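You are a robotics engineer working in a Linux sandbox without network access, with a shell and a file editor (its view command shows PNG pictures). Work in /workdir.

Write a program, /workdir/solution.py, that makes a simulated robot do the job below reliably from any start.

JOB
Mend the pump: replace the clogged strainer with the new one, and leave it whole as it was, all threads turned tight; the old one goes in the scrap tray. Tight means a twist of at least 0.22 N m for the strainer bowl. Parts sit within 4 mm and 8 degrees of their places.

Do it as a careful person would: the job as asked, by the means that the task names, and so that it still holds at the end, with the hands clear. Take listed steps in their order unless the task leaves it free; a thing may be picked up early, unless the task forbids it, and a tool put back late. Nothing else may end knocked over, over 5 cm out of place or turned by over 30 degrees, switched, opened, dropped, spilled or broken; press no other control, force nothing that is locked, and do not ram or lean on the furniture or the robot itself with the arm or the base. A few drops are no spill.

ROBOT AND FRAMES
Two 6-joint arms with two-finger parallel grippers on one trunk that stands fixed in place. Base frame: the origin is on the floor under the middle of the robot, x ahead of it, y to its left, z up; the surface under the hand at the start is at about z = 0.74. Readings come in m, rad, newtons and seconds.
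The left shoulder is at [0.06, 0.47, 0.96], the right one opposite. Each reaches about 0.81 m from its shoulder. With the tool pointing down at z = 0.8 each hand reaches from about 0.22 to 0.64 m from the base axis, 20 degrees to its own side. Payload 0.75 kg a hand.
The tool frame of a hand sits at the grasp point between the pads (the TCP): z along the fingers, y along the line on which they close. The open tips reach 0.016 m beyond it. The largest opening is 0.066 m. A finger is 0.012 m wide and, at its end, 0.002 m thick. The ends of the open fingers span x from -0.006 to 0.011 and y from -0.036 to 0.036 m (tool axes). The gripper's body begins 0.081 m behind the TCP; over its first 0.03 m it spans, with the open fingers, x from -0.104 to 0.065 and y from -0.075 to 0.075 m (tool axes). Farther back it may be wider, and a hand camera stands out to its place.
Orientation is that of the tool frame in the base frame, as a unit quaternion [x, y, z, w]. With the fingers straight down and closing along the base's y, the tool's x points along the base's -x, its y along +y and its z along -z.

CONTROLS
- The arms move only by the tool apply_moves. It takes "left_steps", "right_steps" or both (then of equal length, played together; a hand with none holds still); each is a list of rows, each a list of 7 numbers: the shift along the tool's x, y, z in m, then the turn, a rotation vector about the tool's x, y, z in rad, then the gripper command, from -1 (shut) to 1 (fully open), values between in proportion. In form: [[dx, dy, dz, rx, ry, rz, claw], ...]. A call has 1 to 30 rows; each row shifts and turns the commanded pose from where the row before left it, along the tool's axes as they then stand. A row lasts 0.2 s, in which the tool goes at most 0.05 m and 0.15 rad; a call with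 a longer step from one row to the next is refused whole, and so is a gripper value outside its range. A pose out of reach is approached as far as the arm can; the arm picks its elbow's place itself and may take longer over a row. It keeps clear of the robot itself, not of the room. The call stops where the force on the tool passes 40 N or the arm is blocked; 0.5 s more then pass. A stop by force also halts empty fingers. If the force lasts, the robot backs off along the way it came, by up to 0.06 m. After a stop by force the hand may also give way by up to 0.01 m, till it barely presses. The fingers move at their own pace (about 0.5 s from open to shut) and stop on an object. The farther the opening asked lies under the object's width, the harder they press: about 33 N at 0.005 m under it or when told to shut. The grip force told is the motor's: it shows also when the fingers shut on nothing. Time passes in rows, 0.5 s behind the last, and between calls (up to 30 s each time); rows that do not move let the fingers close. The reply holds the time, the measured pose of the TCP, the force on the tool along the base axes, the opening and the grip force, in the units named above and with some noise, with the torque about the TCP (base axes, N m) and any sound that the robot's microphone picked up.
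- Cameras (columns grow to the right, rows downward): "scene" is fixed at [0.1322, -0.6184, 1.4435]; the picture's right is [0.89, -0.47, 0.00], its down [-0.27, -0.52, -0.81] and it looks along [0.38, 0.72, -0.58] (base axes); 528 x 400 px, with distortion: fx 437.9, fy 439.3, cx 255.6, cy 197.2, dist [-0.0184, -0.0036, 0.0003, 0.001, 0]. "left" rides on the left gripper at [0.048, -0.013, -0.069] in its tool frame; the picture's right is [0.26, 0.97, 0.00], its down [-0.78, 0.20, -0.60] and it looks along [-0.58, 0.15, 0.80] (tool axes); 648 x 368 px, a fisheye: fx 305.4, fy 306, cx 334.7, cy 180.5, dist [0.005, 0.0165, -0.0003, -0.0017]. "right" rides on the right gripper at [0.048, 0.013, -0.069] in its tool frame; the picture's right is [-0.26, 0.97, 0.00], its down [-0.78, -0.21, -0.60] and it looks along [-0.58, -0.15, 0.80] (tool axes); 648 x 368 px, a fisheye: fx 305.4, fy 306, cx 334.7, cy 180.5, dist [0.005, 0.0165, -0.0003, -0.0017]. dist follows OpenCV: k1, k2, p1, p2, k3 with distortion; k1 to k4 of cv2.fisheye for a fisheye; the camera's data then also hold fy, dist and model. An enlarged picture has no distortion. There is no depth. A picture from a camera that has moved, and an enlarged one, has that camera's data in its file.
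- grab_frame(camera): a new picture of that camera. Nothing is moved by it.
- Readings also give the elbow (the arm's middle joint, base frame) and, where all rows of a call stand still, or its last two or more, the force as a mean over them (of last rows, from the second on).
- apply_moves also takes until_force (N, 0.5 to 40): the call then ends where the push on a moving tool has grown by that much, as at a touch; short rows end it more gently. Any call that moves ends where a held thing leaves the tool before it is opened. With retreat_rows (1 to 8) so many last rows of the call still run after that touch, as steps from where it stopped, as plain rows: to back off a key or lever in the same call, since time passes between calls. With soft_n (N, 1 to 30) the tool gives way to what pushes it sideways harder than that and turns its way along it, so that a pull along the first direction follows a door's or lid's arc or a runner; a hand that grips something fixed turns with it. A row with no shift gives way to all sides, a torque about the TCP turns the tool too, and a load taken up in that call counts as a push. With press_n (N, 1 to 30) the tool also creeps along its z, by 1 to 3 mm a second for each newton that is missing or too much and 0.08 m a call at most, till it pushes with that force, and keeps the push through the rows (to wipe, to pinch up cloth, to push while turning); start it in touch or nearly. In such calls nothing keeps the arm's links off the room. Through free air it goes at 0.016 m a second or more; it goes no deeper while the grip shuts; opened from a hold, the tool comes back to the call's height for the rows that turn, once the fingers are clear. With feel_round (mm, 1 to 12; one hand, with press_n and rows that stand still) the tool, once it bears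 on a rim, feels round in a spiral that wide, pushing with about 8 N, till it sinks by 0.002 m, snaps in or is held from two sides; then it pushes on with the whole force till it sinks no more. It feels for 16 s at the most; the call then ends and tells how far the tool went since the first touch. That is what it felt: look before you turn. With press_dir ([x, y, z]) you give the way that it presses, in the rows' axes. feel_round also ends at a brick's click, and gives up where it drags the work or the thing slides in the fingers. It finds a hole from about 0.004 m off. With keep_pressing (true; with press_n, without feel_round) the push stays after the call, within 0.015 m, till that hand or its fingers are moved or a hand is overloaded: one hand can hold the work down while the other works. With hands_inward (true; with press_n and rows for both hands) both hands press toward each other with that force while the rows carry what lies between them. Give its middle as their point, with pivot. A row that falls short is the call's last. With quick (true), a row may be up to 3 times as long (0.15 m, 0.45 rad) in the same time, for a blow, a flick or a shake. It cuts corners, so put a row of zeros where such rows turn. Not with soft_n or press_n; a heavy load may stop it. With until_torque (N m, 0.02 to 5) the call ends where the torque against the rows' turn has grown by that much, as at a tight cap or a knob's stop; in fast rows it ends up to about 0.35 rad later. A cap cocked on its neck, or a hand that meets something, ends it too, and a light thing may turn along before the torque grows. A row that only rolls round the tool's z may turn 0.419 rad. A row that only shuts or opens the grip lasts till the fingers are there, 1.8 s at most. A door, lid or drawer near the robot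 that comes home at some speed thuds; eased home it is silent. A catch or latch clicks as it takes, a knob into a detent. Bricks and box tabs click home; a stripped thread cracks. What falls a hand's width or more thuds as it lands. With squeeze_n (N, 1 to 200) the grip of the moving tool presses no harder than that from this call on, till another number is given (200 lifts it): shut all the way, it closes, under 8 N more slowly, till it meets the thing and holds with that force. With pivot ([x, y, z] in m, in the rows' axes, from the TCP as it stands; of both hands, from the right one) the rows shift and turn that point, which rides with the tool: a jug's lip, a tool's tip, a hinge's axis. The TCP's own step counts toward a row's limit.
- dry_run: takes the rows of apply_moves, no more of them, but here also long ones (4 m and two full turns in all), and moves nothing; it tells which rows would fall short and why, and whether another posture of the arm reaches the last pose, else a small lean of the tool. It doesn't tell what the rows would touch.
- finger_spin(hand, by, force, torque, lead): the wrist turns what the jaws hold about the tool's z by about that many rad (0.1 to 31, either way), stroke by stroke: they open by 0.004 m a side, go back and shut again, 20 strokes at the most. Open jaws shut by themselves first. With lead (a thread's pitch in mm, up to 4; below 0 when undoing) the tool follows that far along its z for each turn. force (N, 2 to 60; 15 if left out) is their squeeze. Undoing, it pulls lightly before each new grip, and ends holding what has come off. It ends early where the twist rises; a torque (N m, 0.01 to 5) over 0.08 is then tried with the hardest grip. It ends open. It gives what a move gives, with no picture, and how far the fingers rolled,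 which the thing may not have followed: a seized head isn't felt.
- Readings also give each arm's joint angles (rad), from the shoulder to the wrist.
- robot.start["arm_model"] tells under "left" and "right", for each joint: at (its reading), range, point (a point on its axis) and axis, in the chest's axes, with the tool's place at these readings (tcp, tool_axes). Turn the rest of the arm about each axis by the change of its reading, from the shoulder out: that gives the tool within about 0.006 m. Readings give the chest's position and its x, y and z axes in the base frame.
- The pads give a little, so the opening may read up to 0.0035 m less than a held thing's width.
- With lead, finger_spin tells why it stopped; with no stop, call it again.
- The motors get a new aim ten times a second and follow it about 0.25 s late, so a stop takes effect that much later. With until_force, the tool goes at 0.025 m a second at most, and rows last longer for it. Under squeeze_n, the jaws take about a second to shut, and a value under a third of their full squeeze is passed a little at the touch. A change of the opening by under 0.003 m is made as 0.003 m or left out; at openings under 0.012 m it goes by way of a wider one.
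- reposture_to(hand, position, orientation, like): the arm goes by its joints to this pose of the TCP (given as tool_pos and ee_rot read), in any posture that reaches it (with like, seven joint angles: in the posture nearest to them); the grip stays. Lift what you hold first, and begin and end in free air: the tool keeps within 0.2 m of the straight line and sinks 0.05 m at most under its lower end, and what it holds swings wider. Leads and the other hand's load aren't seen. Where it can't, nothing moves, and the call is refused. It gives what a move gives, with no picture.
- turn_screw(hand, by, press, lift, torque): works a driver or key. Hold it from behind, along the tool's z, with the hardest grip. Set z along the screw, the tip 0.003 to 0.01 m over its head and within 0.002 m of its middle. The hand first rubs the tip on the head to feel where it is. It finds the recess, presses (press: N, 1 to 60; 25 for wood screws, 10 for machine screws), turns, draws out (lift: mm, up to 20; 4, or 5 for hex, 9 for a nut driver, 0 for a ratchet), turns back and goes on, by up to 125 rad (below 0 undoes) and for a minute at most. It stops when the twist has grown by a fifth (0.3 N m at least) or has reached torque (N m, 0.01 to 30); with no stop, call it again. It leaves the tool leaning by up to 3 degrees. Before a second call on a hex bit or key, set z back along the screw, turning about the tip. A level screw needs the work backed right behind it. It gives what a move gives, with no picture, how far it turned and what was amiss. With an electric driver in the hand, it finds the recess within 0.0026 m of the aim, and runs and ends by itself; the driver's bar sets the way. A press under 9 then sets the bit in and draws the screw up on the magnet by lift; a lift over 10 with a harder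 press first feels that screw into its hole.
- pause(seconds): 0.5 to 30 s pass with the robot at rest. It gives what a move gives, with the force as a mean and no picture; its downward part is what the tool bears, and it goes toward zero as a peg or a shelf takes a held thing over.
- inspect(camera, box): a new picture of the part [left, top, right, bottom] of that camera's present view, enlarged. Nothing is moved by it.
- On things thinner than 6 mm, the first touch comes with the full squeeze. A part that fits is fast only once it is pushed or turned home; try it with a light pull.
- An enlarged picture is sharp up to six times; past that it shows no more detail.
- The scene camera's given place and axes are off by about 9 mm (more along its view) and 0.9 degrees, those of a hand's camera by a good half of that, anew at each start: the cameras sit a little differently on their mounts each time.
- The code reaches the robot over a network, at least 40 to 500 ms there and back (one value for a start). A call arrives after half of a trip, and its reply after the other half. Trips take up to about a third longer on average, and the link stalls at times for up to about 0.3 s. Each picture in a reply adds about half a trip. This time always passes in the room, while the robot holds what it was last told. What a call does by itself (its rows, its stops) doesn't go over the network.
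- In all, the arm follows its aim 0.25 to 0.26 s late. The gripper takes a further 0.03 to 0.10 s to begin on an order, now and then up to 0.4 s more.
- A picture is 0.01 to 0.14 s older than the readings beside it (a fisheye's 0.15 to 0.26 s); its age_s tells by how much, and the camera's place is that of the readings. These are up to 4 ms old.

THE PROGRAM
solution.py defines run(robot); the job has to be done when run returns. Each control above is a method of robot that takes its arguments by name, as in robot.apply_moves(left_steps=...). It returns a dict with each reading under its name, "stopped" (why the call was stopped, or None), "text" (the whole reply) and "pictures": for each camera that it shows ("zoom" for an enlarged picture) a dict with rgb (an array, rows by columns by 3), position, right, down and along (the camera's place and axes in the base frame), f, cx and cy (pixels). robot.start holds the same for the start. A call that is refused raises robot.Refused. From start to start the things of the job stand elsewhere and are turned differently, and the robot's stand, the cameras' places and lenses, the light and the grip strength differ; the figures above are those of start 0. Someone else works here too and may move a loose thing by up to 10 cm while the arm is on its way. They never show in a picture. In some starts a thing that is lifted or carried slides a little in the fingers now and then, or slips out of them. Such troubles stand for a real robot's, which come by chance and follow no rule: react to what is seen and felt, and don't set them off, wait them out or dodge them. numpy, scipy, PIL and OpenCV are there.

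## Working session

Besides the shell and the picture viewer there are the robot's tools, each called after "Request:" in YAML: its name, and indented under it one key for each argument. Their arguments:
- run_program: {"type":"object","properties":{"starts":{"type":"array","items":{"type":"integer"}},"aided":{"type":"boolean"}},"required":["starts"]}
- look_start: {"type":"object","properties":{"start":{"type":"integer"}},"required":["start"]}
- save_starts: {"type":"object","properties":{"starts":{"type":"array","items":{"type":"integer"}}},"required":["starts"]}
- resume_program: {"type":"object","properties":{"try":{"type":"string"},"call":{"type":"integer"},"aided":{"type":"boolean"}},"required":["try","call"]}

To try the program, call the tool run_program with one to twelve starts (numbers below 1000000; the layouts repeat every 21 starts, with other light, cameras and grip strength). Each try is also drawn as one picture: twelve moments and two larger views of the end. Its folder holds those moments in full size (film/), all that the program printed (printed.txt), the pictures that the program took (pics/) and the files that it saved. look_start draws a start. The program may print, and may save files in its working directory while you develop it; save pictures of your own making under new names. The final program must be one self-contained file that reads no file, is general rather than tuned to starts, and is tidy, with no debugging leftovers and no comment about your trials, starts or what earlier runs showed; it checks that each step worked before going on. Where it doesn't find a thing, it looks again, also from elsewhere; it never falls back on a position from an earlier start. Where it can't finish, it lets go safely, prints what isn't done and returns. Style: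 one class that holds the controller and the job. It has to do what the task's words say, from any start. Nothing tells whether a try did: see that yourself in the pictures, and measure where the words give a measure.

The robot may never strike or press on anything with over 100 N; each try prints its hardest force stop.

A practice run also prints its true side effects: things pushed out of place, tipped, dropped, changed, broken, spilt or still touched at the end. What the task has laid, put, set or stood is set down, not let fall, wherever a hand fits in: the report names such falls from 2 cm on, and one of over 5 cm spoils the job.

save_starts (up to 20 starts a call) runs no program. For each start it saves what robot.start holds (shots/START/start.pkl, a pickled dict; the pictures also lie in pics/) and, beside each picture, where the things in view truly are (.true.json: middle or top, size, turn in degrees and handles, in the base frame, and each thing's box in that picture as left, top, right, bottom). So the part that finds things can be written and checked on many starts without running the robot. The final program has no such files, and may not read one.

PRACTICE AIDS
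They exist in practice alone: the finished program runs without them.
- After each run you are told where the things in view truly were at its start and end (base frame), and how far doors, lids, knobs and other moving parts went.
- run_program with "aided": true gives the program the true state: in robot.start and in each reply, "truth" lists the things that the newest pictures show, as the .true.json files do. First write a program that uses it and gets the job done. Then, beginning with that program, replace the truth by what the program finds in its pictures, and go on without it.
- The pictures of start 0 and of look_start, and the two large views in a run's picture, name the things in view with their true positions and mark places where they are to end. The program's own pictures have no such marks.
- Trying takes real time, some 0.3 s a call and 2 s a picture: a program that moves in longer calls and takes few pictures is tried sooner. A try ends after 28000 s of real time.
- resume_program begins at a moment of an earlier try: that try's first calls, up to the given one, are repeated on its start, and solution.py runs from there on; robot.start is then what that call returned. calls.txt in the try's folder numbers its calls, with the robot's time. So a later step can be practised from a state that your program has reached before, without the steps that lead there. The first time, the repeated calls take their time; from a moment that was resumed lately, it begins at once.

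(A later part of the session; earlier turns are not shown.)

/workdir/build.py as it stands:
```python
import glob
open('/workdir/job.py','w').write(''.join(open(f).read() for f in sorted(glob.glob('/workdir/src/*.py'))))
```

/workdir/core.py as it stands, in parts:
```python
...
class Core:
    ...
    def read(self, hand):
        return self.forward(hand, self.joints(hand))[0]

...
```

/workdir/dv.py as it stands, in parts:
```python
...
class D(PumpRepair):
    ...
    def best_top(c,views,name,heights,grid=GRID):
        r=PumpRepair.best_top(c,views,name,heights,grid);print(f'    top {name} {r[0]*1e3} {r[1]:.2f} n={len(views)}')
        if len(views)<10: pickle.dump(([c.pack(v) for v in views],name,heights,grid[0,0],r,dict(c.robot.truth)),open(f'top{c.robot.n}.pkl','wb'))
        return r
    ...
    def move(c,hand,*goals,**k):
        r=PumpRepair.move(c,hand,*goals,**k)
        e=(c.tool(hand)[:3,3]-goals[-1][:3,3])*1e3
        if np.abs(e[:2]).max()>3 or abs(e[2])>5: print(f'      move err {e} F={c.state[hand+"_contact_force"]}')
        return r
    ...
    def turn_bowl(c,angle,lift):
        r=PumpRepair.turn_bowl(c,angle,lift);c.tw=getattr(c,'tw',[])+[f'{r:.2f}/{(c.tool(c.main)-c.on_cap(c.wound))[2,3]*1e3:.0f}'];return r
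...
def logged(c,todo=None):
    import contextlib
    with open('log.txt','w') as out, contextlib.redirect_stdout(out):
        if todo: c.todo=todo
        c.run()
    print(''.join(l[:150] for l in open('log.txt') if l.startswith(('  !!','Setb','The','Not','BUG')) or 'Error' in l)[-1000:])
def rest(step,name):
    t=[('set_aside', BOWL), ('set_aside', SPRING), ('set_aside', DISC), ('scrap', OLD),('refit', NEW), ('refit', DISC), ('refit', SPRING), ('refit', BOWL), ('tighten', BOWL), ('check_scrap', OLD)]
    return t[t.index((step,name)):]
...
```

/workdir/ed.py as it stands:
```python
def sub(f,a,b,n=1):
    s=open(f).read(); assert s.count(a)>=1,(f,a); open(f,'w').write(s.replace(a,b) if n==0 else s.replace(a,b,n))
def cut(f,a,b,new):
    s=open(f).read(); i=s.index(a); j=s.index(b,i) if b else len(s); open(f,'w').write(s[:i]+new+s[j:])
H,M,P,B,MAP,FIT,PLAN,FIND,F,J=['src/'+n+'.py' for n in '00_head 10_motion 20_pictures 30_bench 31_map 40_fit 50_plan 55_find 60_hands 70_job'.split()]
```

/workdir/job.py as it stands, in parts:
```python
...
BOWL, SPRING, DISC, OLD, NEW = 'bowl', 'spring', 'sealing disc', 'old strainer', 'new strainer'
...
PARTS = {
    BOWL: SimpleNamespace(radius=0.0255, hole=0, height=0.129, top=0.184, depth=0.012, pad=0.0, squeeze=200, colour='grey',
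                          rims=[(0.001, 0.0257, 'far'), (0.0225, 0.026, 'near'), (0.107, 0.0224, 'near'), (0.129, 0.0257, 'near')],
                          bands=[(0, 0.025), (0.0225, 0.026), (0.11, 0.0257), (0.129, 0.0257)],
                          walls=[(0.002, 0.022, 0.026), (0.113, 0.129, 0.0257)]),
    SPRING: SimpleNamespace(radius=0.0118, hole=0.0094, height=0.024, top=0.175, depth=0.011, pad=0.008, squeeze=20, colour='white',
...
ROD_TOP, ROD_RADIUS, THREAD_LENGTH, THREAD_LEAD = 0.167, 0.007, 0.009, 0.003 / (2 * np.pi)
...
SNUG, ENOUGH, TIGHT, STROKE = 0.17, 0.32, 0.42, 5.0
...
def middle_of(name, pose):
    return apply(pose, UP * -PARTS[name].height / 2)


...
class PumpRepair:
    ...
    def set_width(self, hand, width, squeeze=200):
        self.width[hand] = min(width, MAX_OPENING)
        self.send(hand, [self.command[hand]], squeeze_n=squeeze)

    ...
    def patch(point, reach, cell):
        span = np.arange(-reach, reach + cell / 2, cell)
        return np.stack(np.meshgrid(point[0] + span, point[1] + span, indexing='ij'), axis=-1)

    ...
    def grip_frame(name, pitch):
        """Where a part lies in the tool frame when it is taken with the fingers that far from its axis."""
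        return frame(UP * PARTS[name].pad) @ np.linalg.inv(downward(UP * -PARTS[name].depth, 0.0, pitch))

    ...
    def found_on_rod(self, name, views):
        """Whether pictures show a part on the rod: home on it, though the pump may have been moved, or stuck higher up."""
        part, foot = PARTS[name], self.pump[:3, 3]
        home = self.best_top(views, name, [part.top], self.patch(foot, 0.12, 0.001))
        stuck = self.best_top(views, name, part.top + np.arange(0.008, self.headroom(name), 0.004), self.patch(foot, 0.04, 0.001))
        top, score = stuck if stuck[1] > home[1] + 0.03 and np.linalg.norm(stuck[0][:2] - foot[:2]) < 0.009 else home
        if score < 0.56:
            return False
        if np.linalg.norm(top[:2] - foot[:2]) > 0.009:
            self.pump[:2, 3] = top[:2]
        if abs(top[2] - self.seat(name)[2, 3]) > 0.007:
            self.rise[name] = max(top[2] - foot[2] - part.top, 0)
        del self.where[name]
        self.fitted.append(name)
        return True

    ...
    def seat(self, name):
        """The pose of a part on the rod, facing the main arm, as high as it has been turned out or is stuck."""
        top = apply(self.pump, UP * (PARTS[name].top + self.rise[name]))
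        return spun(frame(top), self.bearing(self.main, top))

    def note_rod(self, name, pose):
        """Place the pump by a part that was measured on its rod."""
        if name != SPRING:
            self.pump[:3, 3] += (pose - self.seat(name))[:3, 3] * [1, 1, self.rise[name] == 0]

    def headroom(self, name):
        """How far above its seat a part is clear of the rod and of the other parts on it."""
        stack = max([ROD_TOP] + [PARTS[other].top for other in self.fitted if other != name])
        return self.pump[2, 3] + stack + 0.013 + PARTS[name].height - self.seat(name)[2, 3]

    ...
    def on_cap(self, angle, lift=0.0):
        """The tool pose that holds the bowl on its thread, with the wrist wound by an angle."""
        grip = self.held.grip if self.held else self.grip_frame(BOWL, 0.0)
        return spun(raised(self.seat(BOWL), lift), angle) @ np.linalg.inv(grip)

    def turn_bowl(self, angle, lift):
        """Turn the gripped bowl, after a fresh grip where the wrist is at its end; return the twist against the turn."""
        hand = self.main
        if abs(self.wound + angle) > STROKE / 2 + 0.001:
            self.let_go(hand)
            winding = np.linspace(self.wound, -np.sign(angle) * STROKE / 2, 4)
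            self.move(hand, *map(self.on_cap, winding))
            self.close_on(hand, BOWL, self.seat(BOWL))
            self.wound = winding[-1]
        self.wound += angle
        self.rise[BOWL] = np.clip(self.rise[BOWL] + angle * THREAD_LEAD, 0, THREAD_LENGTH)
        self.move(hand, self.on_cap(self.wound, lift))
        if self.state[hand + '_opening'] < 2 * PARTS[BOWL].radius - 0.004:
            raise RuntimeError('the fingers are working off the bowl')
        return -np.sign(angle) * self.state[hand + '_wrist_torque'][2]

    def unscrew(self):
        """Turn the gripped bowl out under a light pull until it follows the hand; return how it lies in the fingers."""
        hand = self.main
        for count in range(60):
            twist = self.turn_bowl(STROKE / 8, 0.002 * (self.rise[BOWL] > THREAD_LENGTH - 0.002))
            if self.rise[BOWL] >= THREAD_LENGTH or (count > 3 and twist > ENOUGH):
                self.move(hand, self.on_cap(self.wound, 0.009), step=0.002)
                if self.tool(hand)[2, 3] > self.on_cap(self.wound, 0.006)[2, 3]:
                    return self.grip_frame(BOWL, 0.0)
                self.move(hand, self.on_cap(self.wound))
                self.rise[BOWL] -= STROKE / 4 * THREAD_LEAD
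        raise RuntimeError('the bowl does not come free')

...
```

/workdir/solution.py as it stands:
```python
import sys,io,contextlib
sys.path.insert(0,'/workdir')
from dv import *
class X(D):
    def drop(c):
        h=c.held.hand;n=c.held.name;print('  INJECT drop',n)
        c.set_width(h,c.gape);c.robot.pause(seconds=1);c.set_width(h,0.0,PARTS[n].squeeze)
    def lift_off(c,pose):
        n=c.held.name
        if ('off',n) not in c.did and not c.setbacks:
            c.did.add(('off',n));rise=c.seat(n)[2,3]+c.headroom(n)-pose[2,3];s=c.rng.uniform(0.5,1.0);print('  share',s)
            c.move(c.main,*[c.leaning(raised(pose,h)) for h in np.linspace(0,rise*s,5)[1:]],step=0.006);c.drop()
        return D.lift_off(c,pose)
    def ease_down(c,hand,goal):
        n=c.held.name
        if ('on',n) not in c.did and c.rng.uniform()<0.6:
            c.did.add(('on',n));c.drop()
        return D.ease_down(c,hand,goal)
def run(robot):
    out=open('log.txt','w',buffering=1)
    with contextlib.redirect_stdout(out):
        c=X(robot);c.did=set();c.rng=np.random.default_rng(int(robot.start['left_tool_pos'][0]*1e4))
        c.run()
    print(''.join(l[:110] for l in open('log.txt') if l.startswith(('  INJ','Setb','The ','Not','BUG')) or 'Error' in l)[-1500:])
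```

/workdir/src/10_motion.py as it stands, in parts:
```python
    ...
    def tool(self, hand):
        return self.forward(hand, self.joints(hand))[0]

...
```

Request:
run_program:
  starts: [16,17,18]
  aided: true

```text
start 16: the program ran to its end; ended at 1878 s after 766 calls; force stops 0; side effects: none; picture: runs/040_start16/film.png
truly, at the start (base frame, m): new strainer middle [0.54, 0.097, 0.775], turned -144.0 degrees; sealing disc middle [0.42, 0.2, 0.885], turned -90.0 degrees; strainer bowl middle [0.42, 0.2, 0.86], turned -90.0 degrees; clogged strainer middle [0.42, 0.2, 0.844], turned -90.0 degrees; scrap top [0.338, -0.158, 0.744], turned -111.0 degrees; paint feed pump middle [0.497, 0.315, 0.835], turned -90.0 degrees; scrap tray middle [0.338, -0.158, 0.755], turned -111.0 degrees
truly, at the end (base frame, m): new strainer middle [0.421, 0.2, 0.844], turned 103.0 degrees; sealing disc middle [0.42, 0.2, 0.885], turned -135.0 degrees; strainer bowl middle [0.42, 0.2, 0.86], turned 68.0 degrees; clogged strainer middle [0.338, -0.15, 0.779], turned -132.0 degrees; scrap top [0.338, -0.158, 0.744], turned -111.0 degrees; paint feed pump middle [0.497, 0.315, 0.835], turned -90.0 degrees
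  INJECT drop bowl
Setback: the bowl slipped out of the fingers.
Setback: the fingers are working off the bowl.
Setback: the fingers are working off the bowl.
Setback: the fingers are working off the bowl.
Setback: the fingers are working off the bowl.
  INJECT drop spring
Setback: the spring slipped out of the fingers.
  INJECT drop sealing disc
Setback: the sealing disc slipped out of the fingers.
  INJECT drop old strainer
Setback: the old strainer slipped out of the fingers.
  INJECT drop new strainer
Setback: the new strainer slipped out of the fingers.
  INJECT drop sealing disc
Setback: the sealing disc slipped out of the fingers.
  INJECT drop spring
Setback: the spring slipped out of the fingers.
  INJECT drop bowl
Setback: the bowl slipped out of the fingers.
The bowl is tight with 0.47 N m and stands -0.3 mm over its seat.
The pump is mended and the old strainer is in the scrap tray.

start 17: the program ran to its end; ended at 1845 s after 816 calls; force stops 0; side effects: none; picture: runs/040_start17/film.png
truly, at the start (base frame, m): new strainer middle [0.477, 0.028, 0.775], turned 127.0 degrees; sealing disc middle [0.438, 0.156, 0.885], turned -45.0 degrees; strainer bowl middle [0.438, 0.156, 0.86], turned -45.0 degrees; clogged strainer middle [0.438, 0.156, 0.844], turned -45.0 degrees; scrap top [0.625, -0.144, 0.744], turned -75.0 degrees; paint feed pump middle [0.412, 0.291, 0.835], turned -45.0 degrees
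truly, at the end (base frame, m): new strainer middle [0.439, 0.155, 0.844], turned 116.0 degrees; sealing disc middle [0.438, 0.156, 0.885], turned 113.0 degrees; spring middle [0.439, 0.155, 0.903], turned 104.0 degrees; strainer bowl middle [0.438, 0.156, 0.869], turned -139.0 degrees; clogged strainer middle [0.623, -0.161, 0.779], turned -95.0 degrees; scrap top [0.625, -0.144, 0.744], turned -75.0 degrees; paint feed pump middle [0.412, 0.291, 0.835], turned -45.0 degrees
  INJECT drop bowl
Setback: the bowl slipped out of the fingers.
Setback: the fingers are working off the bowl.
  INJECT drop spring
Setback: the spring slipped out of the fingers.
  INJECT drop sealing disc
Setback: the sealing disc slipped out of the fingers.
  INJECT drop old strainer
Setback: the old strainer slipped out of the fingers.
  INJECT drop new strainer
Setback: the new strainer slipped out of the fingers.
  INJECT drop sealing disc
Setback: the sealing disc slipped out of the fingers.
  INJECT drop bowl
Setback: the bowl slipped out of the fingers.
Setback: the fingers are working off the bowl.
Setback: the fingers are working off the bowl.
Setback: the bowl does not sit right.
Setback: the bowl does not sit right.
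Setback: the bowl does not sit right.
Setback: the bowl does not sit right.
Not done: refit (bowl), tighten (bowl), check scrap (old strainer).

start 18: the program ran to its end; ended at 2062 s after 771 calls; force stops 0; side effects: none; picture: runs/040_start18/film.png
truly, at the start (base frame, m): new strainer middle [0.495, 0.013, 0.775], turned 131.0 degrees; sealing disc middle [0.47, 0.15, 0.885], turned -90.0 degrees; strainer bowl middle [0.47, 0.15, 0.86], turned -90.0 degrees; clogged strainer middle [0.47, 0.15, 0.844], turned -90.0 degrees; scrap top [0.522, -0.173, 0.744], turned -85.0 degrees; scrap tray middle [0.522, -0.173, 0.755], turned -85.0 degrees; paint feed pump middle [0.547, 0.265, 0.835], turned -90.0 degrees
truly, at the end (base frame, m): new strainer middle [0.469, 0.15, 0.844], turned 73.0 degrees; sealing disc middle [0.469, 0.151, 0.885], turned -122.0 degrees; strainer bowl middle [0.469, 0.151, 0.86], turned -80.0 degrees; clogged strainer middle [0.516, -0.158, 0.779], turned -124.0 degrees; scrap top [0.522, -0.173, 0.744], turned -85.0 degrees
  INJECT drop bowl
Setback: the bowl slipped out of the fingers.
  INJECT drop spring
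Setback: the spring slipped out of the fingers.
  INJECT drop sealing disc
Setback: the sealing disc slipped out of the fingers.
  INJECT drop old strainer
Setback: the old strainer slipped out of the fingers.
  INJECT drop new strainer
Setback: the new strainer slipped out of the fingers.
  INJECT drop sealing disc
Setback: the sealing disc slipped out of the fingers.
  INJECT drop spring
Setback: the spring slipped out of the fingers.
  INJECT drop bowl
Setback: the bowl slipped out of the fingers.
Setback: the fingers are working off the bowl.
Setback: the fingers are working off the bowl.
The bowl is tight with 0.42 N m and stands 0.1 mm over its seat.
The pump is mended and the old strainer is in the scrap tray.
```

```bash
cd /workdir; for s in 16 17; do echo == $s; awk '/INJECT drop bowl/{p=1} /set_aside spring|tighten bowl/{p=0} p' runs/040_start$s/log.txt | cut -c1-190; done
```

```text
== 16
  INJECT drop bowl
Setback: the bowl slipped out of the fingers.
[146] t=423 recover 
[147] t=424 locate bowl
    top bowl [422.64 200.73 924.  ] 0.72 n=2
    top bowl [419.64 199.73 932.  ] 0.73 n=2
[153] t=437 set_aside bowl
    fit#1 bowl q=0.85 c=0.97 d=[-0.   0.4  8.5] [0. 0.] true[-1.3  0.2  0. ] tilt 0
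      move err [-8.7  -3.48 -0.05] F=[-2.5, -1.9, 9.1]
      move err [-14.07 -19.68  -0.29] F=[-0.8, -15.6, -1.4]
    tw 0.83/-0
Setback: the fingers are working off the bowl.
[160] t=455 recover 
[162] t=458 set_aside bowl
    fit#2 bowl q=0.75 c=0.97 d=[ 0.7 -0.5 -0.6] [-0.  0.] true[-1.3 -0.7  0. ] tilt 0
      move err [-3.79  2.06 -0.67] F=[-0.9, 2.2, 5.6]
      move err [-5.82 -1.44 -1.3 ] F=[-8.8, 4.3, 2.7]
      move err [-13.44 -13.1   -1.23] F=[-9.1, -6.3, 0.5]
    tw 0.96/-1 0.97/-1
Setback: the fingers are working off the bowl.
[170] t=478 recover 
[172] t=481 set_aside bowl
    fit#3 bowl q=0.82 c=0.97 d=[-0.1  0.4 -1.6] [0.  0.1] true[-1.2 -0.4 -0.1] tilt 0
      move err [-6.69  0.83 -2.45] F=[-4.8, 1.6, 3.7]
      move err [-14.82  -8.85  -2.66] F=[-13.8, 0.0, 1.7]
    tw 0.70/-2
Setback: the fingers are working off the bowl.
[179] t=497 recover 
[181] t=500 set_aside bowl
    fit#4 bowl q=0.83 c=0.97 d=[-0.2  0.2 -1.8] [0.  0.1] true[-1.3 -0.1  0.3] tilt 0
      move err [-9.08 -3.59 -1.81] F=[-6.2, 1.3, 2.8]
      move err [-13.72 -20.14  -2.63] F=[-2.1, -16.4, -0.2]
    tw 0.99/-2
Setback: the fingers are working off the bowl.
[188] t=515 recover 
[190] t=519 set_aside bowl
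    fit#5 bowl q=0.77 c=0.97 d=[ 0.8 -0.4 -2.7] [-0.  0.] true[-1.2 -1.  -0. ] tilt 0
    tw -0.02/-2 -0.00/-1 0.04/-1 0.01/-1 -0.00/0 -0.01/-1 0.04/-1 -0.01/0 -0.02/-0 -0.01/-2 0.05/-2 -0.03/-2 -0.02/-0 -0.03/-1 -0.04/0 -0.00/0 -0.03/1 -0.01/2 -0.03/0 -0.03/2 -0.03/1 0.04/2
[231] t=642 put [0.368, 0.344, 0.869] bench
    fit#6 bowl q=0.93 c=0.97 d=[-1.5  0.5 -8.7] [-0.6  0.7] true[-0.4  1.1 -1.3] tilt 1
    fit#7 bowl q=0.66 c=0.97 d=[-1.2 -2.  -9.3] [-0.  0.] true[-1.3 -0.3 -0.3] tilt 0
  INJECT drop bowl
  !! call 593 t=1437.1 apply_moves heard: thud
Setback: the bowl slipped out of the fingers.
[595] t=1440 recover 
[596] t=1441 locate bowl
    top bowl [422.34 200.69 924.  ] 0.71 n=2
    top bowl [419.34 199.69 932.  ] 0.73 n=2
[602] t=1453 refit bowl
    fit#53 bowl q=0.76 c=0.97 d=[-0.5 -1.   8.6] [0. 0.] true[-1.4 -0.2 -0.4] tilt 0
      move err [2.19 0.39 8.98] F=[0.6, -0.7, 9.8]
      move err [ 0.58 -0.    8.16] F=[0.4, -1.1, 8.2]
      move err [ 0.9  -1.35  7.54] F=[5.8, -4.0, 12.6]
    tw 0.10/9 0.04/8 0.11/8 -0.04/-0 -0.01/-1 0.06/-2 -0.00/-1 0.02/-1 -0.01/-1 0.04/-3 0.01/-2 0.04/-1 0.04/-0 0.01/-1 0.03/-1 -0.00/-1 0.01/-2 -0.00/-1 -0.02/-1 0.05/0 0.02/-0 -0.00/-2 -0.
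[659] t=1620 slide_on bowl
    fit#54 bowl q=0.94 c=0.97 d=[0.4 0.5 1.4] [1.2 0.3] true[ 1.   0.9 -0.3] tilt 1
    fit#55 bowl q=0.94 c=0.97 d=[ 0.3  0.5 -0.1] [0.6 0.1] true[-0.7  0.3  0.1] tilt 0
    fit#56 bowl q=0.87 c=0.97 d=[ 1.6  1.2 -0.2] [-0.  0.] true[-2.1 -2.1 -0.4] tilt 0
== 17
  INJECT drop bowl
  !! call 147 t=405.6 apply_moves heard: thud
Setback: the bowl slipped out of the fingers.
[149] t=408 recover 
[150] t=410 locate bowl
    top bowl [446.15 155.51 924.  ] 0.74 n=2
    top bowl [442.15 154.51 932.  ] 0.72 n=2
[156] t=422 set_aside bowl
    fit#1 bowl q=0.87 c=0.97 d=[-0.1 -0.3  8.8] [0.  0.1] true[ 4.  -0.8  0.2] tilt 0
      move err [-7.12 -2.56 -0.61] F=[-8.2, 3.1, 1.9]
      move err [ -8.13 -10.33   1.24] F=[0.3, -8.0, 2.4]
    tw 0.72/-1
Setback: the fingers are working off the bowl.
[167] t=444 recover 
[169] t=448 set_aside bowl
    fit#2 bowl q=0.86 c=0.97 d=[ 0.   0.9 -0.4] [-0.  0.] true[4.8 0.6 0.4] tilt 0
    tw -0.00/-0 -0.03/1 0.01/-0 -0.02/-0 -0.02/-1 -0.02/-1 -0.00/-1 -0.02/-1 -0.02/1 -0.06/-1 -0.01/1 0.01/-1 -0.04/-0 -0.01/2 0.01/-1 0.02/-1 -0.00/0 -0.01/-0 -0.00/-1 -0.03/1 0.04/1 -0.01/
[223] t=604 put [0.304, 0.248, 0.869] bench
    fit#3 bowl q=0.93 c=0.97 d=[-1.5  0.5 -7.6] [-0.2 -0.4] true[5.  0.9 0.1] tilt 1
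      move err [-3.27 -1.18 -0.25] F=[-3.9, 3.7, -4.2]
    fit#4 bowl q=0.83 c=0.97 d=[ 0.1 -2.  -9.3] [-0.  0.] true[ 5.2  1.2 -0.1] tilt 0
  INJECT drop bowl
Setback: the bowl slipped out of the fingers.
[570] t=1306 recover 
[571] t=1308 locate bowl
    top bowl [445.92 155.21 924.  ] 0.74 n=2
    top bowl [442.92 155.21 932.  ] 0.72 n=2
[577] t=1319 refit bowl
    fit#44 bowl q=0.86 c=0.97 d=[-1.2 -0.3  9.4] [-0.   0.1] true[ 3.7 -0.7  0.4] tilt 0
      move err [-9.57 -3.39 -0.68] F=[0.3, -3.4, 8.3]
      move err [-14.06 -18.56  -2.08] F=[3.5, -16.6, -0.3]
    tw 0.43/-1
Setback: the fingers are working off the bowl.
[584] t=1335 recover 
[586] t=1338 refit bowl
    fit#45 bowl q=0.84 c=0.97 d=[-0.2  1.1 -0.6] [-0.  0.] true[ 4.6 -0.1  0.4] tilt 0
      move err [-3.81  0.53 -1.73] F=[5.3, -2.9, 8.1]
      move err [-6.6  -1.55 -0.64] F=[-3.9, 0.0, 1.7]
      move err [-11.82 -11.76  -1.03] F=[-2.1, -3.1, 5.1]
    tw 0.32/-2 0.50/-1
Setback: the fingers are working off the bowl.
[595] t=1359 recover 
[597] t=1362 refit bowl
    fit#46 bowl q=0.89 c=0.97 d=[-0.2 -0.4 -1.8] [-0.  0.] true[ 4.2 -0.3  0.1] tilt 0
    tw -0.03/-0 -0.05/-1 0.03/-2 0.04/-1 -0.00/1 0.02/0 0.02/-1 -0.00/0 -0.02/0 -0.04/-1 0.01/-1 0.01/-1 -0.00/-1 -0.03/-0 0.04/-0 -0.07/-1 0.06/-2 -0.07/-1 -0.02/-1 -0.02/2 -0.05/3 -0.06/1 
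[644] t=1496 slide_on bowl
    fit#47 bowl q=0.92 c=0.97 d=[-1.   0.4 -5.9] [-0.2 -0.2] true[4.1 0.8 0.1] tilt 1
    fit#48 bowl q=0.96 c=0.97 d=[ 0.1  0.3 -0.1] [ 0. -0.] true[ 4.2  0.3 -0.3] tilt 0
    fit#49 bowl q=0.86 c=0.97 d=[-1.8  1.9 -8.9] [-0.1 -0. ] true[ 6.7 -0.9 -0.4] tilt 0
Setback: the bowl does not sit right.
[670] t=1540 recover 
[671] t=1541 refit bowl
    fit#50 bowl q=0.83 c=0.97 d=[-0.3 -0.7 -7.5] [-0.   0.1] true[ 3.7 -0.9  1.1] tilt 0
      move err [-2.51 -3.36 -2.83] F=[2.6, -4.4, -3.0]
    tw -0.03/-4 -0.03/-3 -0.03/-5 0.01/-1 -0.02/1 0.04/-1 -0.04/1 -0.01/2
[693] t=1598 slide_on bowl
    fit#51 bowl q=0.87 c=0.97 d=[-2.   0.5 -7.3] [-0.3 -0.2] true[ 3.8  0.8 -0.3] tilt 1
      move err [-1.2   0.72  7.22] F=[2.5, -0.8, 2.8]
    fit#52 bowl q=0.95 c=0.97 d=[-0.2  0.2 -0.2] [-0.2 -0.1] true[ 4.   0.  -0.8] tilt 1
    fit#53 bowl q=0.85 c=0.97 d=[-2.3  1.5 -8.8] [-0. -0.] true[ 6.4 -0.9 -0.3] tilt 0
Setback: the bowl does not sit right.
[723] t=1648 recover 
[724] t=1649 refit bowl
    fit#54 bowl q=0.90 c=0.97 d=[-0.2  1.4 -8.2] [-0.  0.] true[ 4.8 -0.1  0.4] tilt 0
    tw 0.00/-3 -0.06/-4 0.01/-5 -0.00/-1 0.04/3 -0.05/-0
[737] t=1679 slide_on bowl
    fit#55 bowl q=0.94 c=0.97 d=[0.4 0.5 0.7] [-0.4  0.1] true[3.5 1.2 0.3] tilt 0
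      move err [-0.48 -0.18 -5.46] F=[10.4, -7.6, 2.6]
    fit#56 bowl q=0.98 c=0.97 d=[ 0.3  0.4 -0.2] [ 0.2 -0. ] true[ 4.5 -0.  -0.6] tilt 1
    fit#57 bowl q=0.88 c=0.97 d=[-0.8  1.6 -8.7] [-0. -0.] true[ 6.4 -0.9 -0.2] tilt 0
Setback: the bowl does not sit right.
[763] t=1724 recover 
[764] t=1725 refit bowl
    fit#58 bowl q=0.82 c=0.97 d=[-0.4 -0.8 -7.9] [-0.  0.] true[ 4.  -0.4  0.7] tilt 0
      move err [-3.39 -0.79 -2.82] F=[-0.4, 0.1, -1.0]
      move err [-3.14 -2.24 -2.93] F=[0.8, -2.4, -3.4]
      move err [-1.14 -3.44  0.52] F=[8.5, -8.4, 1.3]
    tw 0.00/-5 0.00/-4 0.03/-1 -0.03/-1 -0.02/-1 0.03/1 0.07/3 0.87/1
[784] t=1779 slide_on bowl
    fit#59 bowl q=0.50 c=0.78 d=[ 2.5  0.1 -3.2] [ 1.2 -0.2] true[ 6.1 -1.2 12.4] tilt 1
    fit#60 bowl q=0.91 c=0.97 d=[-0.8  0.6 -2.3] [-0.6 -0.2] true[3.8 1.3 0.3] tilt 1
    fit#61 bowl q=0.87 c=0.97 d=[-0.2  0.1  0. ] [-0.2 -0.3] true[ 3.2 -0.  -0.6] tilt 1
    fit#62 bowl q=0.92 c=0.97 d=[-1.8  1.6 -9.1] [-0. -0.] true[ 6.4 -0.8 -0.5] tilt 0
Setback: the bowl does not sit right.
Not done: refit (bowl), tighten (bowl), check scrap (old strainer).
```

```bash
cd /workdir && cat > e3.py <<'E'
from ed import *
cut(FIND,"""        part, foot = PARTS[name], self.pump[:3, 3]""","""        del self.where[name]
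        self.fitted.append""","""        part, foot = PARTS[name], self.pump[:3, 3]
        lowest = part.top + min(self.rise[name], THREAD_LENGTH) * (name == BOWL)
        home = self.best_top(views, name, [lowest], self.patch(foot, 0.12, 0.001))
        stuck = self.best_top(views, name, np.arange(lowest + 0.008, PARTS[SPRING].top + part.height + 0.005, 0.004), self.patch(foot, 0.04, 0.001))
        top, score = stuck if stuck[1] > home[1] + 0.03 and np.linalg.norm(stuck[0][:2] - foot[:2]) < 0.009 else home
        if score < 0.56:
            return False
        if np.linalg.norm(top[:2] - foot[:2]) > 0.009:
            self.pump[:2, 3] = top[:2]
        self.rise[name] = round(top[2] - self.table - part.top, 4)
""")
cut(F,"""        \"\"\"Place the pump by a part""","""    def headroom""","""        \"\"\"Place the pump by a part that was measured on its rod; a part that is not home tells only its own height.\"\"\"
        miss = (pose - self.seat(name))[:3, 3]
        if name != SPRING:
            self.pump[:3, 3] += miss * [1, 1, self.rise[name] == 0]
        if self.rise[name] and abs(miss[2]) > 0.003:
            self.rise[name] = max(self.rise[name] + miss[2], 0)

""")
cut(F,"""        hand = self.main
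        for count in range(60):""","""        raise RuntimeError('the bowl does not come free')""","""        hand, twist = self.main, 0.0
        for _ in range(60):
            if self.rise[BOWL] >= THREAD_LENGTH or (self.rise[BOWL] > 0.0013 and twist > ENOUGH):
                self.move(hand, self.on_cap(self.wound, 0.009), step=0.002)
                if self.tool(hand)[2, 3] > self.on_cap(self.wound, 0.006)[2, 3]:
                    return self.grip_frame(BOWL, 0.0)
                self.move(hand, self.on_cap(self.wound))
                self.rise[BOWL] -= STROKE / 4 * THREAD_LEAD
            twist = self.turn_bowl(STROKE / 8, 0.002 * (self.rise[BOWL] > THREAD_LENGTH - 0.002))
""")
E
python3 e3.py && python3 build.py && grep -n "INJECT drop bowl" -B3 runs/040_start1[678]/log.txt | cut -c1-150; cat > dev_r.py <<'E'
import sys
sys.path.insert(0,'/workdir')
from dv import *
def run(robot):
    d,step,name,n=open('/workdir/which').read().strip().split(',')
    c=D(robot,d)
    logged(c,rest(step,name)[:int(n)])
E
cp dev_r.py solution.py; echo "040_start17,refit,bowl,2" > which
```

```text
runs/040_start16/log.txt-6-    fit#0 bowl q=0.79 c=0.97 d=[-0.9 -1.   0.5] [-0.  0.] true[-1.4 -0.3  0.5] tilt 0
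runs/040_start16/log.txt-7-    tw -0.02/1 0.02/1 0.17/1 0.12/0 0.07/1 -0.01/0 0.04/1 0.04/1 0.05/1 0.04/1 0.13/0 0.07/0 0.05/-0 0.02/-0 0.10/-0 0.09/-
runs/040_start16/log.txt-8-  share 0.5398429448808304
runs/040_start16/log.txt:9:  INJECT drop bowl
--
runs/040_start16/log.txt-188-      move err [-3.31 -1.11 -1.28] F=[-3.3, 0.4, -0.7]
runs/040_start16/log.txt-189-[583] t=1417 slide_on bowl
runs/040_start16/log.txt-190-    fit#52 bowl q=0.97 c=0.97 d=[-0.1  0.4 -0.4] [0.  0.1] true[-1.1  0.9 -0.5] tilt 0
runs/040_start16/log.txt:191:  INJECT drop bowl
--
runs/040_start17/log.txt-6-    fit#0 bowl q=0.82 c=0.97 d=[ 0.4 -0.3  0.4] [-0.  0.] true[ 4.1 -0.5  0.4] tilt 0
runs/040_start17/log.txt-7-    tw 0.06/0 -0.03/1 0.05/0 -0.00/-0 -0.01/-0 0.11/-0 0.06/-1 0.03/-1 0.02/-1 0.04/-1 0.05/-1 -0.02/-0 0.10/0 -0.05/-0 0.1
runs/040_start17/log.txt-8-  share 0.8211094348617273
runs/040_start17/log.txt:9:  INJECT drop bowl
--
runs/040_start17/log.txt-147-      move err [-4.7  -0.54 -2.02] F=[-4.2, 3.4, -3.3]
runs/040_start17/log.txt-148-[558] t=1283 slide_on bowl
runs/040_start17/log.txt-149-    fit#43 bowl q=0.97 c=0.97 d=[-0.   0.5  0.2] [-0.1  0.1] true[3.7 1.4 0.2] tilt 0
runs/040_start17/log.txt:150:  INJECT drop bowl
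--
runs/040_start18/log.txt-6-    fit#0 bowl q=0.81 c=0.97 d=[ 1.3  1.1 -1.3] [-0.  0.] true[-8.3  0.1 -1.3] tilt 0
runs/040_start18/log.txt-7-    tw 0.09/1 0.05/2 0.03/1 0.03/1 0.10/1 0.03/1 0.04/1 0.06/1 0.04/1 -0.01/1 0.02/1 -0.00/1 0.02/5 0.07/4 0.03/4 0.09/4 0.
runs/040_start18/log.txt-8-  share 0.5801781472205053
runs/040_start18/log.txt:9:  INJECT drop bowl
--
runs/040_start18/log.txt-169-      move err [-3.91 -2.16 -1.32] F=[-2.1, 0.2, -0.8]
runs/040_start18/log.txt-170-[579] t=1537 slide_on bowl
runs/040_start18/log.txt-171-    fit#44 bowl q=0.95 c=0.97 d=[ 0.5 -0.2  0.2] [-0.  -0.4] true[-7.7  0.7 -0.7] tilt 0
runs/040_start18/log.txt:172:  INJECT drop bowl
```

Request:
resume_program:
  try: "040_start17"
  call: 570
  aided: true

```text
start 17: the program ran to its end; ended at 1548 s after 104 calls; force stops 0; side effects: none; picture: runs/041_start17/film.png
truly, at the start (base frame, m): new strainer middle [0.477, 0.028, 0.775], turned 127.0 degrees; sealing disc middle [0.438, 0.156, 0.885], turned -45.0 degrees; strainer bowl middle [0.438, 0.156, 0.86], turned -45.0 degrees; clogged strainer middle [0.438, 0.156, 0.844], turned -45.0 degrees; scrap top [0.625, -0.144, 0.744], turned -75.0 degrees; paint feed pump middle [0.412, 0.291, 0.835], turned -45.0 degrees
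truly, at the end (base frame, m): new strainer middle [0.439, 0.155, 0.844], turned 116.0 degrees; sealing disc middle [0.438, 0.156, 0.885], turned -70.0 degrees; strainer bowl middle [0.438, 0.156, 0.86], turned 2.0 degrees; clogged strainer middle [0.623, -0.161, 0.779], turned -95.0 degrees; scrap top [0.625, -0.144, 0.744], turned -75.0 degrees; paint feed pump middle [0.412, 0.291, 0.835], turned -45.0 degrees
resume 1306.2 1306.2 recover 
The bowl is tight with 0.43 N m and stands -0.3 mm over its seat.
The pump is mended and the old strainer is in the scrap tray.
```

```bash
cd /workdir && cut -c1-190 runs/041_start17/log.txt
```

```text
[570] t=1306 recover 
[571] t=1308 locate bowl
    top bowl [441.92 155.21 933.  ] 0.72 n=2
    top bowl [437.92 155.21 941.  ] 0.60 n=2
[577] t=1319 refit bowl
    fit#0 bowl q=0.84 c=0.97 d=[-1.2 -0.3  1. ] [-0.   0.1] true[ 3.7 -0.7  1. ] tilt 0
    tw 
[584] t=1339 slide_on bowl
    fit#1 bowl q=0.97 c=0.97 d=[ 0.2  0.3 -0.6] [0.  0.1] true[4.1 0.9 0.4] tilt 0
    fit#2 bowl q=0.98 c=0.97 d=[ 1.2  0.1 -0.2] [0.  0.3] true[ 4.4 -0.2  0.4] tilt 0
    fit#3 bowl q=0.86 c=0.97 d=[-2.2  1.5 -0.4] [-0. -0.] true[ 6.4 -0.8 -0.2] tilt 0
[610] t=1381 tighten bowl
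    fit#4 bowl q=0.89 c=0.97 d=[0.  0.6 0.3] [-0.   0.1] true[ 4.1 -0.3  0.5] tilt 0
    tw -0.02/-0 0.06/1 0.09/-0 -0.04/1 0.07/0 0.05/1 0.03/1 0.06/-0 0.05/-1 0.02/-0 0.06/-1 -0.05/-1 0.12/-0 0.02/-0 0.09/-0 0.02/0 0.08/-0 0.06/0 0.06/0 -0.04/0 0.03/0 0.11/0 0.10/0 0.04/-0
    fit#5 bowl q=0.84 c=0.97 d=[-2.1  1.5 -0.3] [-0. -0.] true[ 6.5 -1.1 -0.2] tilt 0
The bowl is tight with 0.43 N m and stands -0.3 mm over its seat.
The pump is mended and the old strainer is in the scrap tray.
```

```bash
cd /workdir && cp job.py solution.py
```

```text
(no output)
```

Request:
run_program:
  starts: [21,22,23,24]

```text
start 21: the program ran to its end; ended at 1221 s after 479 calls; force stops 0; side effects: none; picture: runs/042_start21/film.png
truly, at the start (base frame, m): new strainer middle [0.527, -0.08, 0.783], turned -52.0 degrees; sealing disc middle [0.47, 0.15, 0.885], turned -90.0 degrees; strainer bowl middle [0.47, 0.15, 0.86], turned -90.0 degrees; clogged strainer middle [0.47, 0.15, 0.844], turned -90.0 degrees; scrap top [0.48, -0.222, 0.744], turned -99.0 degrees; paint feed pump middle [0.547, 0.265, 0.835], turned -90.0 degrees; scrap tray middle [0.48, -0.222, 0.755], turned -99.0 degrees
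truly, at the end (base frame, m): new strainer middle [0.47, 0.151, 0.844], turned -19.0 degrees; sealing disc middle [0.469, 0.151, 0.885], turned -87.0 degrees; strainer bowl middle [0.47, 0.15, 0.86], turned -22.0 degrees; clogged strainer middle [0.48, -0.223, 0.779], turned -137.0 degrees; scrap top [0.48, -0.222, 0.744], turned -99.0 degrees
The bowl is tight with 0.47 N m and stands 0.0 mm over its seat.
The pump is mended and the old strainer is in the scrap tray.

start 22: the program ran to its end; ended at 1100 s after 439 calls; force stops 0; side effects: none; picture: runs/042_start22/film.png
truly, at the start (base frame, m): new strainer middle [0.355, -0.013, 0.775], turned -108.0 degrees; sealing disc middle [0.42, 0.2, 0.885], turned -90.0 degrees; strainer bowl middle [0.42, 0.2, 0.86], turned -90.0 degrees; clogged strainer middle [0.42, 0.2, 0.844], turned -90.0 degrees; scrap top [0.369, -0.157, 0.744], turned -69.0 degrees; scrap tray middle [0.369, -0.157, 0.755], turned -69.0 degrees; paint feed pump middle [0.497, 0.315, 0.835], turned -90.0 degrees
truly, at the end (base frame, m): new strainer middle [0.42, 0.2, 0.844], turned -83.0 degrees; strainer bowl middle [0.42, 0.2, 0.86], turned -22.0 degrees; clogged strainer middle [0.364, -0.153, 0.779], turned -122.0 degrees; scrap top [0.369, -0.157, 0.744], turned -69.0 degrees; paint feed pump middle [0.497, 0.315, 0.835], turned -90.0 degrees
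The bowl is tight with 0.44 N m and stands 0.4 mm over its seat.
The pump is mended and the old strainer is in the scrap tray.

start 23: the program ran to its end; ended at 1117 s after 464 calls; force stops 0; side effects: none; picture: runs/042_start23/film.png
truly, at the start (base frame, m): new strainer middle [0.315, 0.12, 0.775], turned -172.0 degrees; sealing disc middle [0.47, 0.15, 0.885], turned -90.0 degrees; strainer bowl middle [0.47, 0.15, 0.86], turned -90.0 degrees; clogged strainer middle [0.47, 0.15, 0.844], turned -90.0 degrees; scrap top [0.411, -0.146, 0.744], turned -57.0 degrees; scrap tray middle [0.411, -0.146, 0.755], turned -57.0 degrees; paint feed pump middle [0.547, 0.265, 0.835], turned -90.0 degrees
truly, at the end (base frame, m): new strainer middle [0.47, 0.15, 0.844], turned -160.0 degrees; sealing disc middle [0.47, 0.15, 0.885], turned -85.0 degrees; strainer bowl middle [0.47, 0.15, 0.86], turned -24.0 degrees; clogged strainer middle [0.409, -0.143, 0.779], turned -131.0 degrees; scrap top [0.411, -0.146, 0.744], turned -57.0 degrees
The bowl is tight with 0.43 N m and stands 0.3 mm over its seat.
The pump is mended and the old strainer is in the scrap tray.

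start 24: the program ran to its end; ended at 1169 s after 485 calls; force stops 0; side effects: none; picture: runs/042_start24/film.png
truly, at the start (base frame, m): new strainer middle [0.422, -0.003, 0.775], turned 84.0 degrees; sealing disc middle [0.42, 0.1, 0.885], turned -90.0 degrees; strainer bowl middle [0.42, 0.1, 0.86], turned -90.0 degrees; clogged strainer middle [0.42, 0.1, 0.844], turned -90.0 degrees; scrap top [0.463, -0.26, 0.744], turned -114.0 degrees; paint feed pump middle [0.497, 0.215, 0.835], turned -90.0 degrees; scrap tray middle [0.463, -0.26, 0.755], turned -114.0 degrees
truly, at the end (base frame, m): new strainer middle [0.419, 0.1, 0.844], turned 62.0 degrees; sealing disc middle [0.421, 0.1, 0.885], turned -88.0 degrees; strainer bowl middle [0.42, 0.1, 0.86], turned -28.0 degrees; clogged strainer middle [0.459, -0.263, 0.779], turned -140.0 degrees; scrap top [0.463, -0.26, 0.744], turned -114.0 degrees
The bowl is tight with 0.64 N m and stands -0.2 mm over its seat.
The pump is mended and the old strainer is in the scrap tray.
```

```bash
cd /workdir && cp job.py job_042.py && cat > dev_rand.py <<'E'
import sys,io,contextlib
sys.path.insert(0,'/workdir')
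from dv import *
class X(D):
    def follow(c,hand,path):
        h=c.held
        if h and h.hand==hand and h.name not in c.fitted and not c.setbacks and h.name not in c.did and len(path)>5 and c.todo[0][0]!='move_away':
            if c.rng.uniform()<len(path)*c.rate:
                c.did.add(h.name);k=c.rng.integers(2,len(path));D.follow(c,hand,path[:k])
                print('  INJECT drop',h.name,middle_of(h.name,c.tool(hand)@h.grip).round(3).tolist())
                c.set_width(hand,c.gape);c.robot.pause(seconds=1);c.set_width(hand,0.0,PARTS[h.name].squeeze)
                path=path[k-1:]
        return D.follow(c,hand,path)
def run(robot):
    out=open('log.txt','w',buffering=1)
    with contextlib.redirect_stdout(out):
        c=X(robot);c.did=set();c.rate=0.007;c.rng=np.random.default_rng(int(robot.start['left_tool_pos'][0]*1e4)+1)
        c.run()
    print(''.join(l[:110] for l in open('log.txt') if l.startswith(('  INJ','Setb','The b','Not','BUG')) or 'Error' in l)[-1500:])
E
cp dev_rand.py solution.py
```

```text
(no output)
```

Request:
run_program:
  starts: [0,2,3,4,5,7]
  aided: true

```text
start 0: the program ran to its end; ended at 1258 s after 534 calls; force stops 0; side effects: none; picture: runs/043_start0/film.png
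truly, at the start (base frame, m): new strainer middle [0.527, -0.08, 0.783], turned -52.0 degrees; sealing disc middle [0.47, 0.15, 0.885], turned -90.0 degrees; strainer bowl middle [0.47, 0.15, 0.86], turned -90.0 degrees; clogged strainer middle [0.47, 0.15, 0.844], turned -90.0 degrees; scrap top [0.48, -0.222, 0.744], turned -99.0 degrees; scrap tray middle [0.48, -0.222, 0.755], turned -99.0 degrees; paint feed pump middle [0.547, 0.265, 0.835], turned -90.0 degrees
truly, at the end (base frame, m): new strainer middle [0.471, 0.15, 0.844], turned 41.0 degrees; sealing disc middle [0.437, 0.444, 0.746], turned -63.0 degrees; spring middle [0.364, 0.216, 0.752], turned -121.0 degrees; strainer bowl middle [0.392, 0.328, 0.804], turned 13.0 degrees; clogged strainer middle [0.48, -0.223, 0.779], turned -134.0 degrees; scrap top [0.48, -0.222, 0.744], turned -99.0 degrees; paint feed pump middle [0.547, 0.265, 0.835], turned -90.0 degrees
  INJECT drop sealing disc [0.488, 0.305, 0.925]
Setback: the sealing disc slipped out of the fingers.
  INJECT drop old strainer [0.474, 0.149, 0.918]
Setback: the old strainer slipped out of the fingers.
  INJECT drop new strainer [0.402, 0.103, 0.882]
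Setback: the new strainer slipped out of the fingers.
Setback: neither hand can reach the sealing disc.
Setback: neither hand can reach the sealing disc.
Setback: neither hand can reach the sealing disc.
Setback: neither hand can reach the sealing disc.
Setback: neither hand can reach the sealing disc.
Setback: neither hand can reach the sealing disc.
Setback: neither hand can reach the sealing disc.
Setback: neither hand can reach the sealing disc.
Setback: the sealing disc is not where it should be.
Not done: refit (sealing disc), refit (spring), refit (bowl), tighten (bowl), check scrap (old strainer).

start 2: the program ran to its end; ended at 2219 s after 777 calls; force stops 0; side effects: fp spring on the floor; picture: runs/043_start2/film.png
truly, at the start (base frame, m): new strainer middle [0.315, 0.12, 0.775], turned -172.0 degrees; sealing disc middle [0.47, 0.15, 0.885], turned -90.0 degrees; strainer bowl middle [0.47, 0.15, 0.86], turned -90.0 degrees; clogged strainer middle [0.47, 0.15, 0.844], turned -90.0 degrees; scrap top [0.411, -0.146, 0.744], turned -57.0 degrees; scrap tray middle [0.411, -0.146, 0.755], turned -57.0 degrees; paint feed pump middle [0.547, 0.265, 0.835], turned -90.0 degrees
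truly, at the end (base frame, m): new strainer middle [0.47, 0.15, 0.844], turned -161.0 degrees; sealing disc middle [0.469, 0.15, 0.885], turned 101.0 degrees; strainer bowl middle [0.379, 0.228, 0.766], turned -123.0 degrees; clogged strainer middle [0.409, -0.143, 0.779], turned -131.0 degrees; scrap top [0.411, -0.146, 0.744], turned -57.0 degrees
  INJECT drop bowl [0.428, 0.182, 0.99]
Setback: the bowl slipped out of the fingers.
  INJECT drop spring [0.433, 0.177, 0.944]
Setback: the spring slipped out of the fingers.
Setback: the spring is not to be seen.
Setback: the spring is not to be seen.
Setback: the spring is not to be seen.
Setback: the spring is not to be seen.
Setback: the spring is not to be seen.
Setback: the spring is not to be seen.
Not done: refit (spring), refit (bowl), tighten (bowl), check scrap (old strainer).

start 3: the program ran to its end; ended at 1761 s after 649 calls; force stops 0; side effects: none; picture: runs/043_start3/film.png
truly, at the start (base frame, m): new strainer middle [0.422, -0.003, 0.775], turned 84.0 degrees; sealing disc middle [0.42, 0.1, 0.885], turned -90.0 degrees; spring middle [0.42, 0.1, 0.903], turned -90.0 degrees; strainer bowl middle [0.42, 0.1, 0.86], turned -90.0 degrees; clogged strainer middle [0.42, 0.1, 0.844], turned -90.0 degrees; scrap top [0.463, -0.26, 0.744], turned -114.0 degrees; paint feed pump middle [0.497, 0.215, 0.835], turned -90.0 degrees; scrap tray middle [0.463, -0.26, 0.755], turned -114.0 degrees
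truly, at the end (base frame, m): new strainer middle [0.42, 0.1, 0.844], turned 32.0 degrees; sealing disc middle [0.42, 0.1, 0.885], turned -89.0 degrees; spring middle [0.42, 0.1, 0.903], turned -63.0 degrees; strainer bowl middle [0.42, 0.1, 0.86], turned -27.0 degrees; clogged strainer middle [0.459, -0.262, 0.779], turned -143.0 degrees; scrap top [0.463, -0.26, 0.744], turned -114.0 degrees
  INJECT drop spring [0.317, 0.165, 0.833]
Setback: the spring slipped out of the fingers.
Setback: neither hand can reach the spring.
Setback: the spring is not where it should be.
Setback: the spring slipped out of the fingers.
The bowl is tight with 0.54 N m and stands 0.2 mm over its seat.

start 4: the program ran to its end; ended at 2207 s after 706 calls; force stops 0; side effects: none; picture: runs/043_start4/film.png
truly, at the start (base frame, m): new strainer middle [0.289, -0.045, 0.775], turned 31.0 degrees; sealing disc middle [0.42, 0.1, 0.885], turned -90.0 degrees; strainer bowl middle [0.42, 0.1, 0.86], turned -90.0 degrees; clogged strainer middle [0.42, 0.1, 0.844], turned -90.0 degrees; scrap top [0.5, -0.256, 0.744], turned -89.0 degrees; paint feed pump middle [0.497, 0.215, 0.835], turned -90.0 degrees; scrap tray middle [0.5, -0.256, 0.755], turned -89.0 degrees
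truly, at the end (base frame, m): new strainer middle [0.42, 0.101, 0.844], turned 57.0 degrees; sealing disc middle [0.419, 0.101, 0.885], turned -90.0 degrees; spring middle [0.42, 0.101, 0.903], turned -96.0 degrees; strainer bowl middle [0.419, 0.2, 0.774], turned 66.0 degrees; clogged strainer middle [0.501, -0.263, 0.779], turned 137.0 degrees; scrap top [0.5, -0.256, 0.744], turned -89.0 degrees
  INJECT drop bowl [0.38, 0.232, 0.83]
Setback: the bowl slipped out of the fingers.
Setback: neither hand can reach the bowl.
Setback: neither hand can reach the bowl.
Setback: neither hand can reach the bowl.
Setback: the bowl is not where it should be.
Setback: the bowl is not to be seen.
Setback: the bowl is not where it should be.
Setback: the bowl is not where it should be.
Not done: refit (bowl), tighten (bowl), check scrap (old strainer).

start 5: the program ran to its end; ended at 1272 s after 502 calls; force stops 0; side effects: none; picture: runs/043_start5/film.png
truly, at the start (base frame, m): new strainer middle [0.422, 0.062, 0.775], turned -151.0 degrees; sealing disc middle [0.42, 0.2, 0.885], turned -90.0 degrees; strainer bowl middle [0.42, 0.2, 0.86], turned -90.0 degrees; clogged strainer middle [0.42, 0.2, 0.844], turned -90.0 degrees; scrap top [0.397, -0.146, 0.744], turned -100.0 degrees; scrap tray middle [0.397, -0.146, 0.755], turned -100.0 degrees; paint feed pump middle [0.497, 0.315, 0.835], turned -90.0 degrees
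truly, at the end (base frame, m): new strainer middle [0.419, 0.2, 0.844], turned -139.0 degrees; sealing disc middle [0.419, 0.199, 0.885], turned -87.0 degrees; strainer bowl middle [0.42, 0.2, 0.86], turned -27.0 degrees; clogged strainer middle [0.396, -0.143, 0.779], turned -132.0 degrees; scrap top [0.397, -0.146, 0.744], turned -100.0 degrees; paint feed pump middle [0.497, 0.315, 0.835], turned -90.0 degrees
  INJECT drop bowl [0.383, 0.328, 0.831]
Setback: the bowl slipped out of the fingers.
  INJECT drop spring [0.411, 0.202, 0.917]
  INJECT drop old strainer [0.412, 0.202, 0.913]
Setback: the old strainer slipped out of the fingers.
Setback: the new strainer did not go home on the rod.
The bowl is tight with 0.47 N m and stands 0.1 mm over its seat.

start 7: the program ran to its end; ended at 1848 s after 668 calls; force stops 0; side effects: none; picture: runs/043_start7/film.png
truly, at the start (base frame, m): new strainer middle [0.286, 0.097, 0.775], turned 47.0 degrees; sealing disc middle [0.368, 0.156, 0.885], turned -45.0 degrees; strainer bowl middle [0.368, 0.156, 0.86], turned -45.0 degrees; clogged strainer middle [0.368, 0.156, 0.844], turned -45.0 degrees; scrap top [0.61, -0.087, 0.744], turned -71.0 degrees; paint feed pump middle [0.341, 0.291, 0.835], turned -45.0 degrees
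truly, at the end (base frame, m): new strainer middle [0.368, 0.156, 0.844], turned 92.0 degrees; sealing disc middle [0.367, 0.156, 0.885], turned 124.0 degrees; spring middle [0.368, 0.155, 0.903], turned -128.0 degrees; strainer bowl middle [0.489, -0.081, 0.766], turned -45.0 degrees; clogged strainer middle [0.602, -0.122, 0.779], turned -74.0 degrees; scrap top [0.617, -0.102, 0.744], turned -64.0 degrees; paint feed pump middle [0.341, 0.291, 0.835], turned -45.0 degrees
  INJECT drop bowl [0.425, 0.065, 0.908]
Setback: the bowl slipped out of the fingers.
  INJECT drop spring [0.411, 0.097, 0.93]
Setback: the spring slipped out of the fingers.
  INJECT drop sealing disc [0.351, 0.008, 0.952]
Setback: the sealing disc slipped out of the fingers.
Setback: neither hand can reach the spring.
Setback: neither hand can reach the spring.
Setback: the spring is not to be seen.
Setback: neither hand can reach the spring.
Setback: the spring is not where it should be.
Setback: neither hand can reach the bowl.
Setback: neither hand can reach the bowl.
Setback: neither hand can reach the bowl.
Setback: neither hand can reach the bowl.
Setback: neither hand can reach the bowl.
Setback: neither hand can reach the bowl.
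Setback: neither hand can reach the bowl.
Not done: refit (bowl), tighten (bowl), check scrap (old strainer).
```

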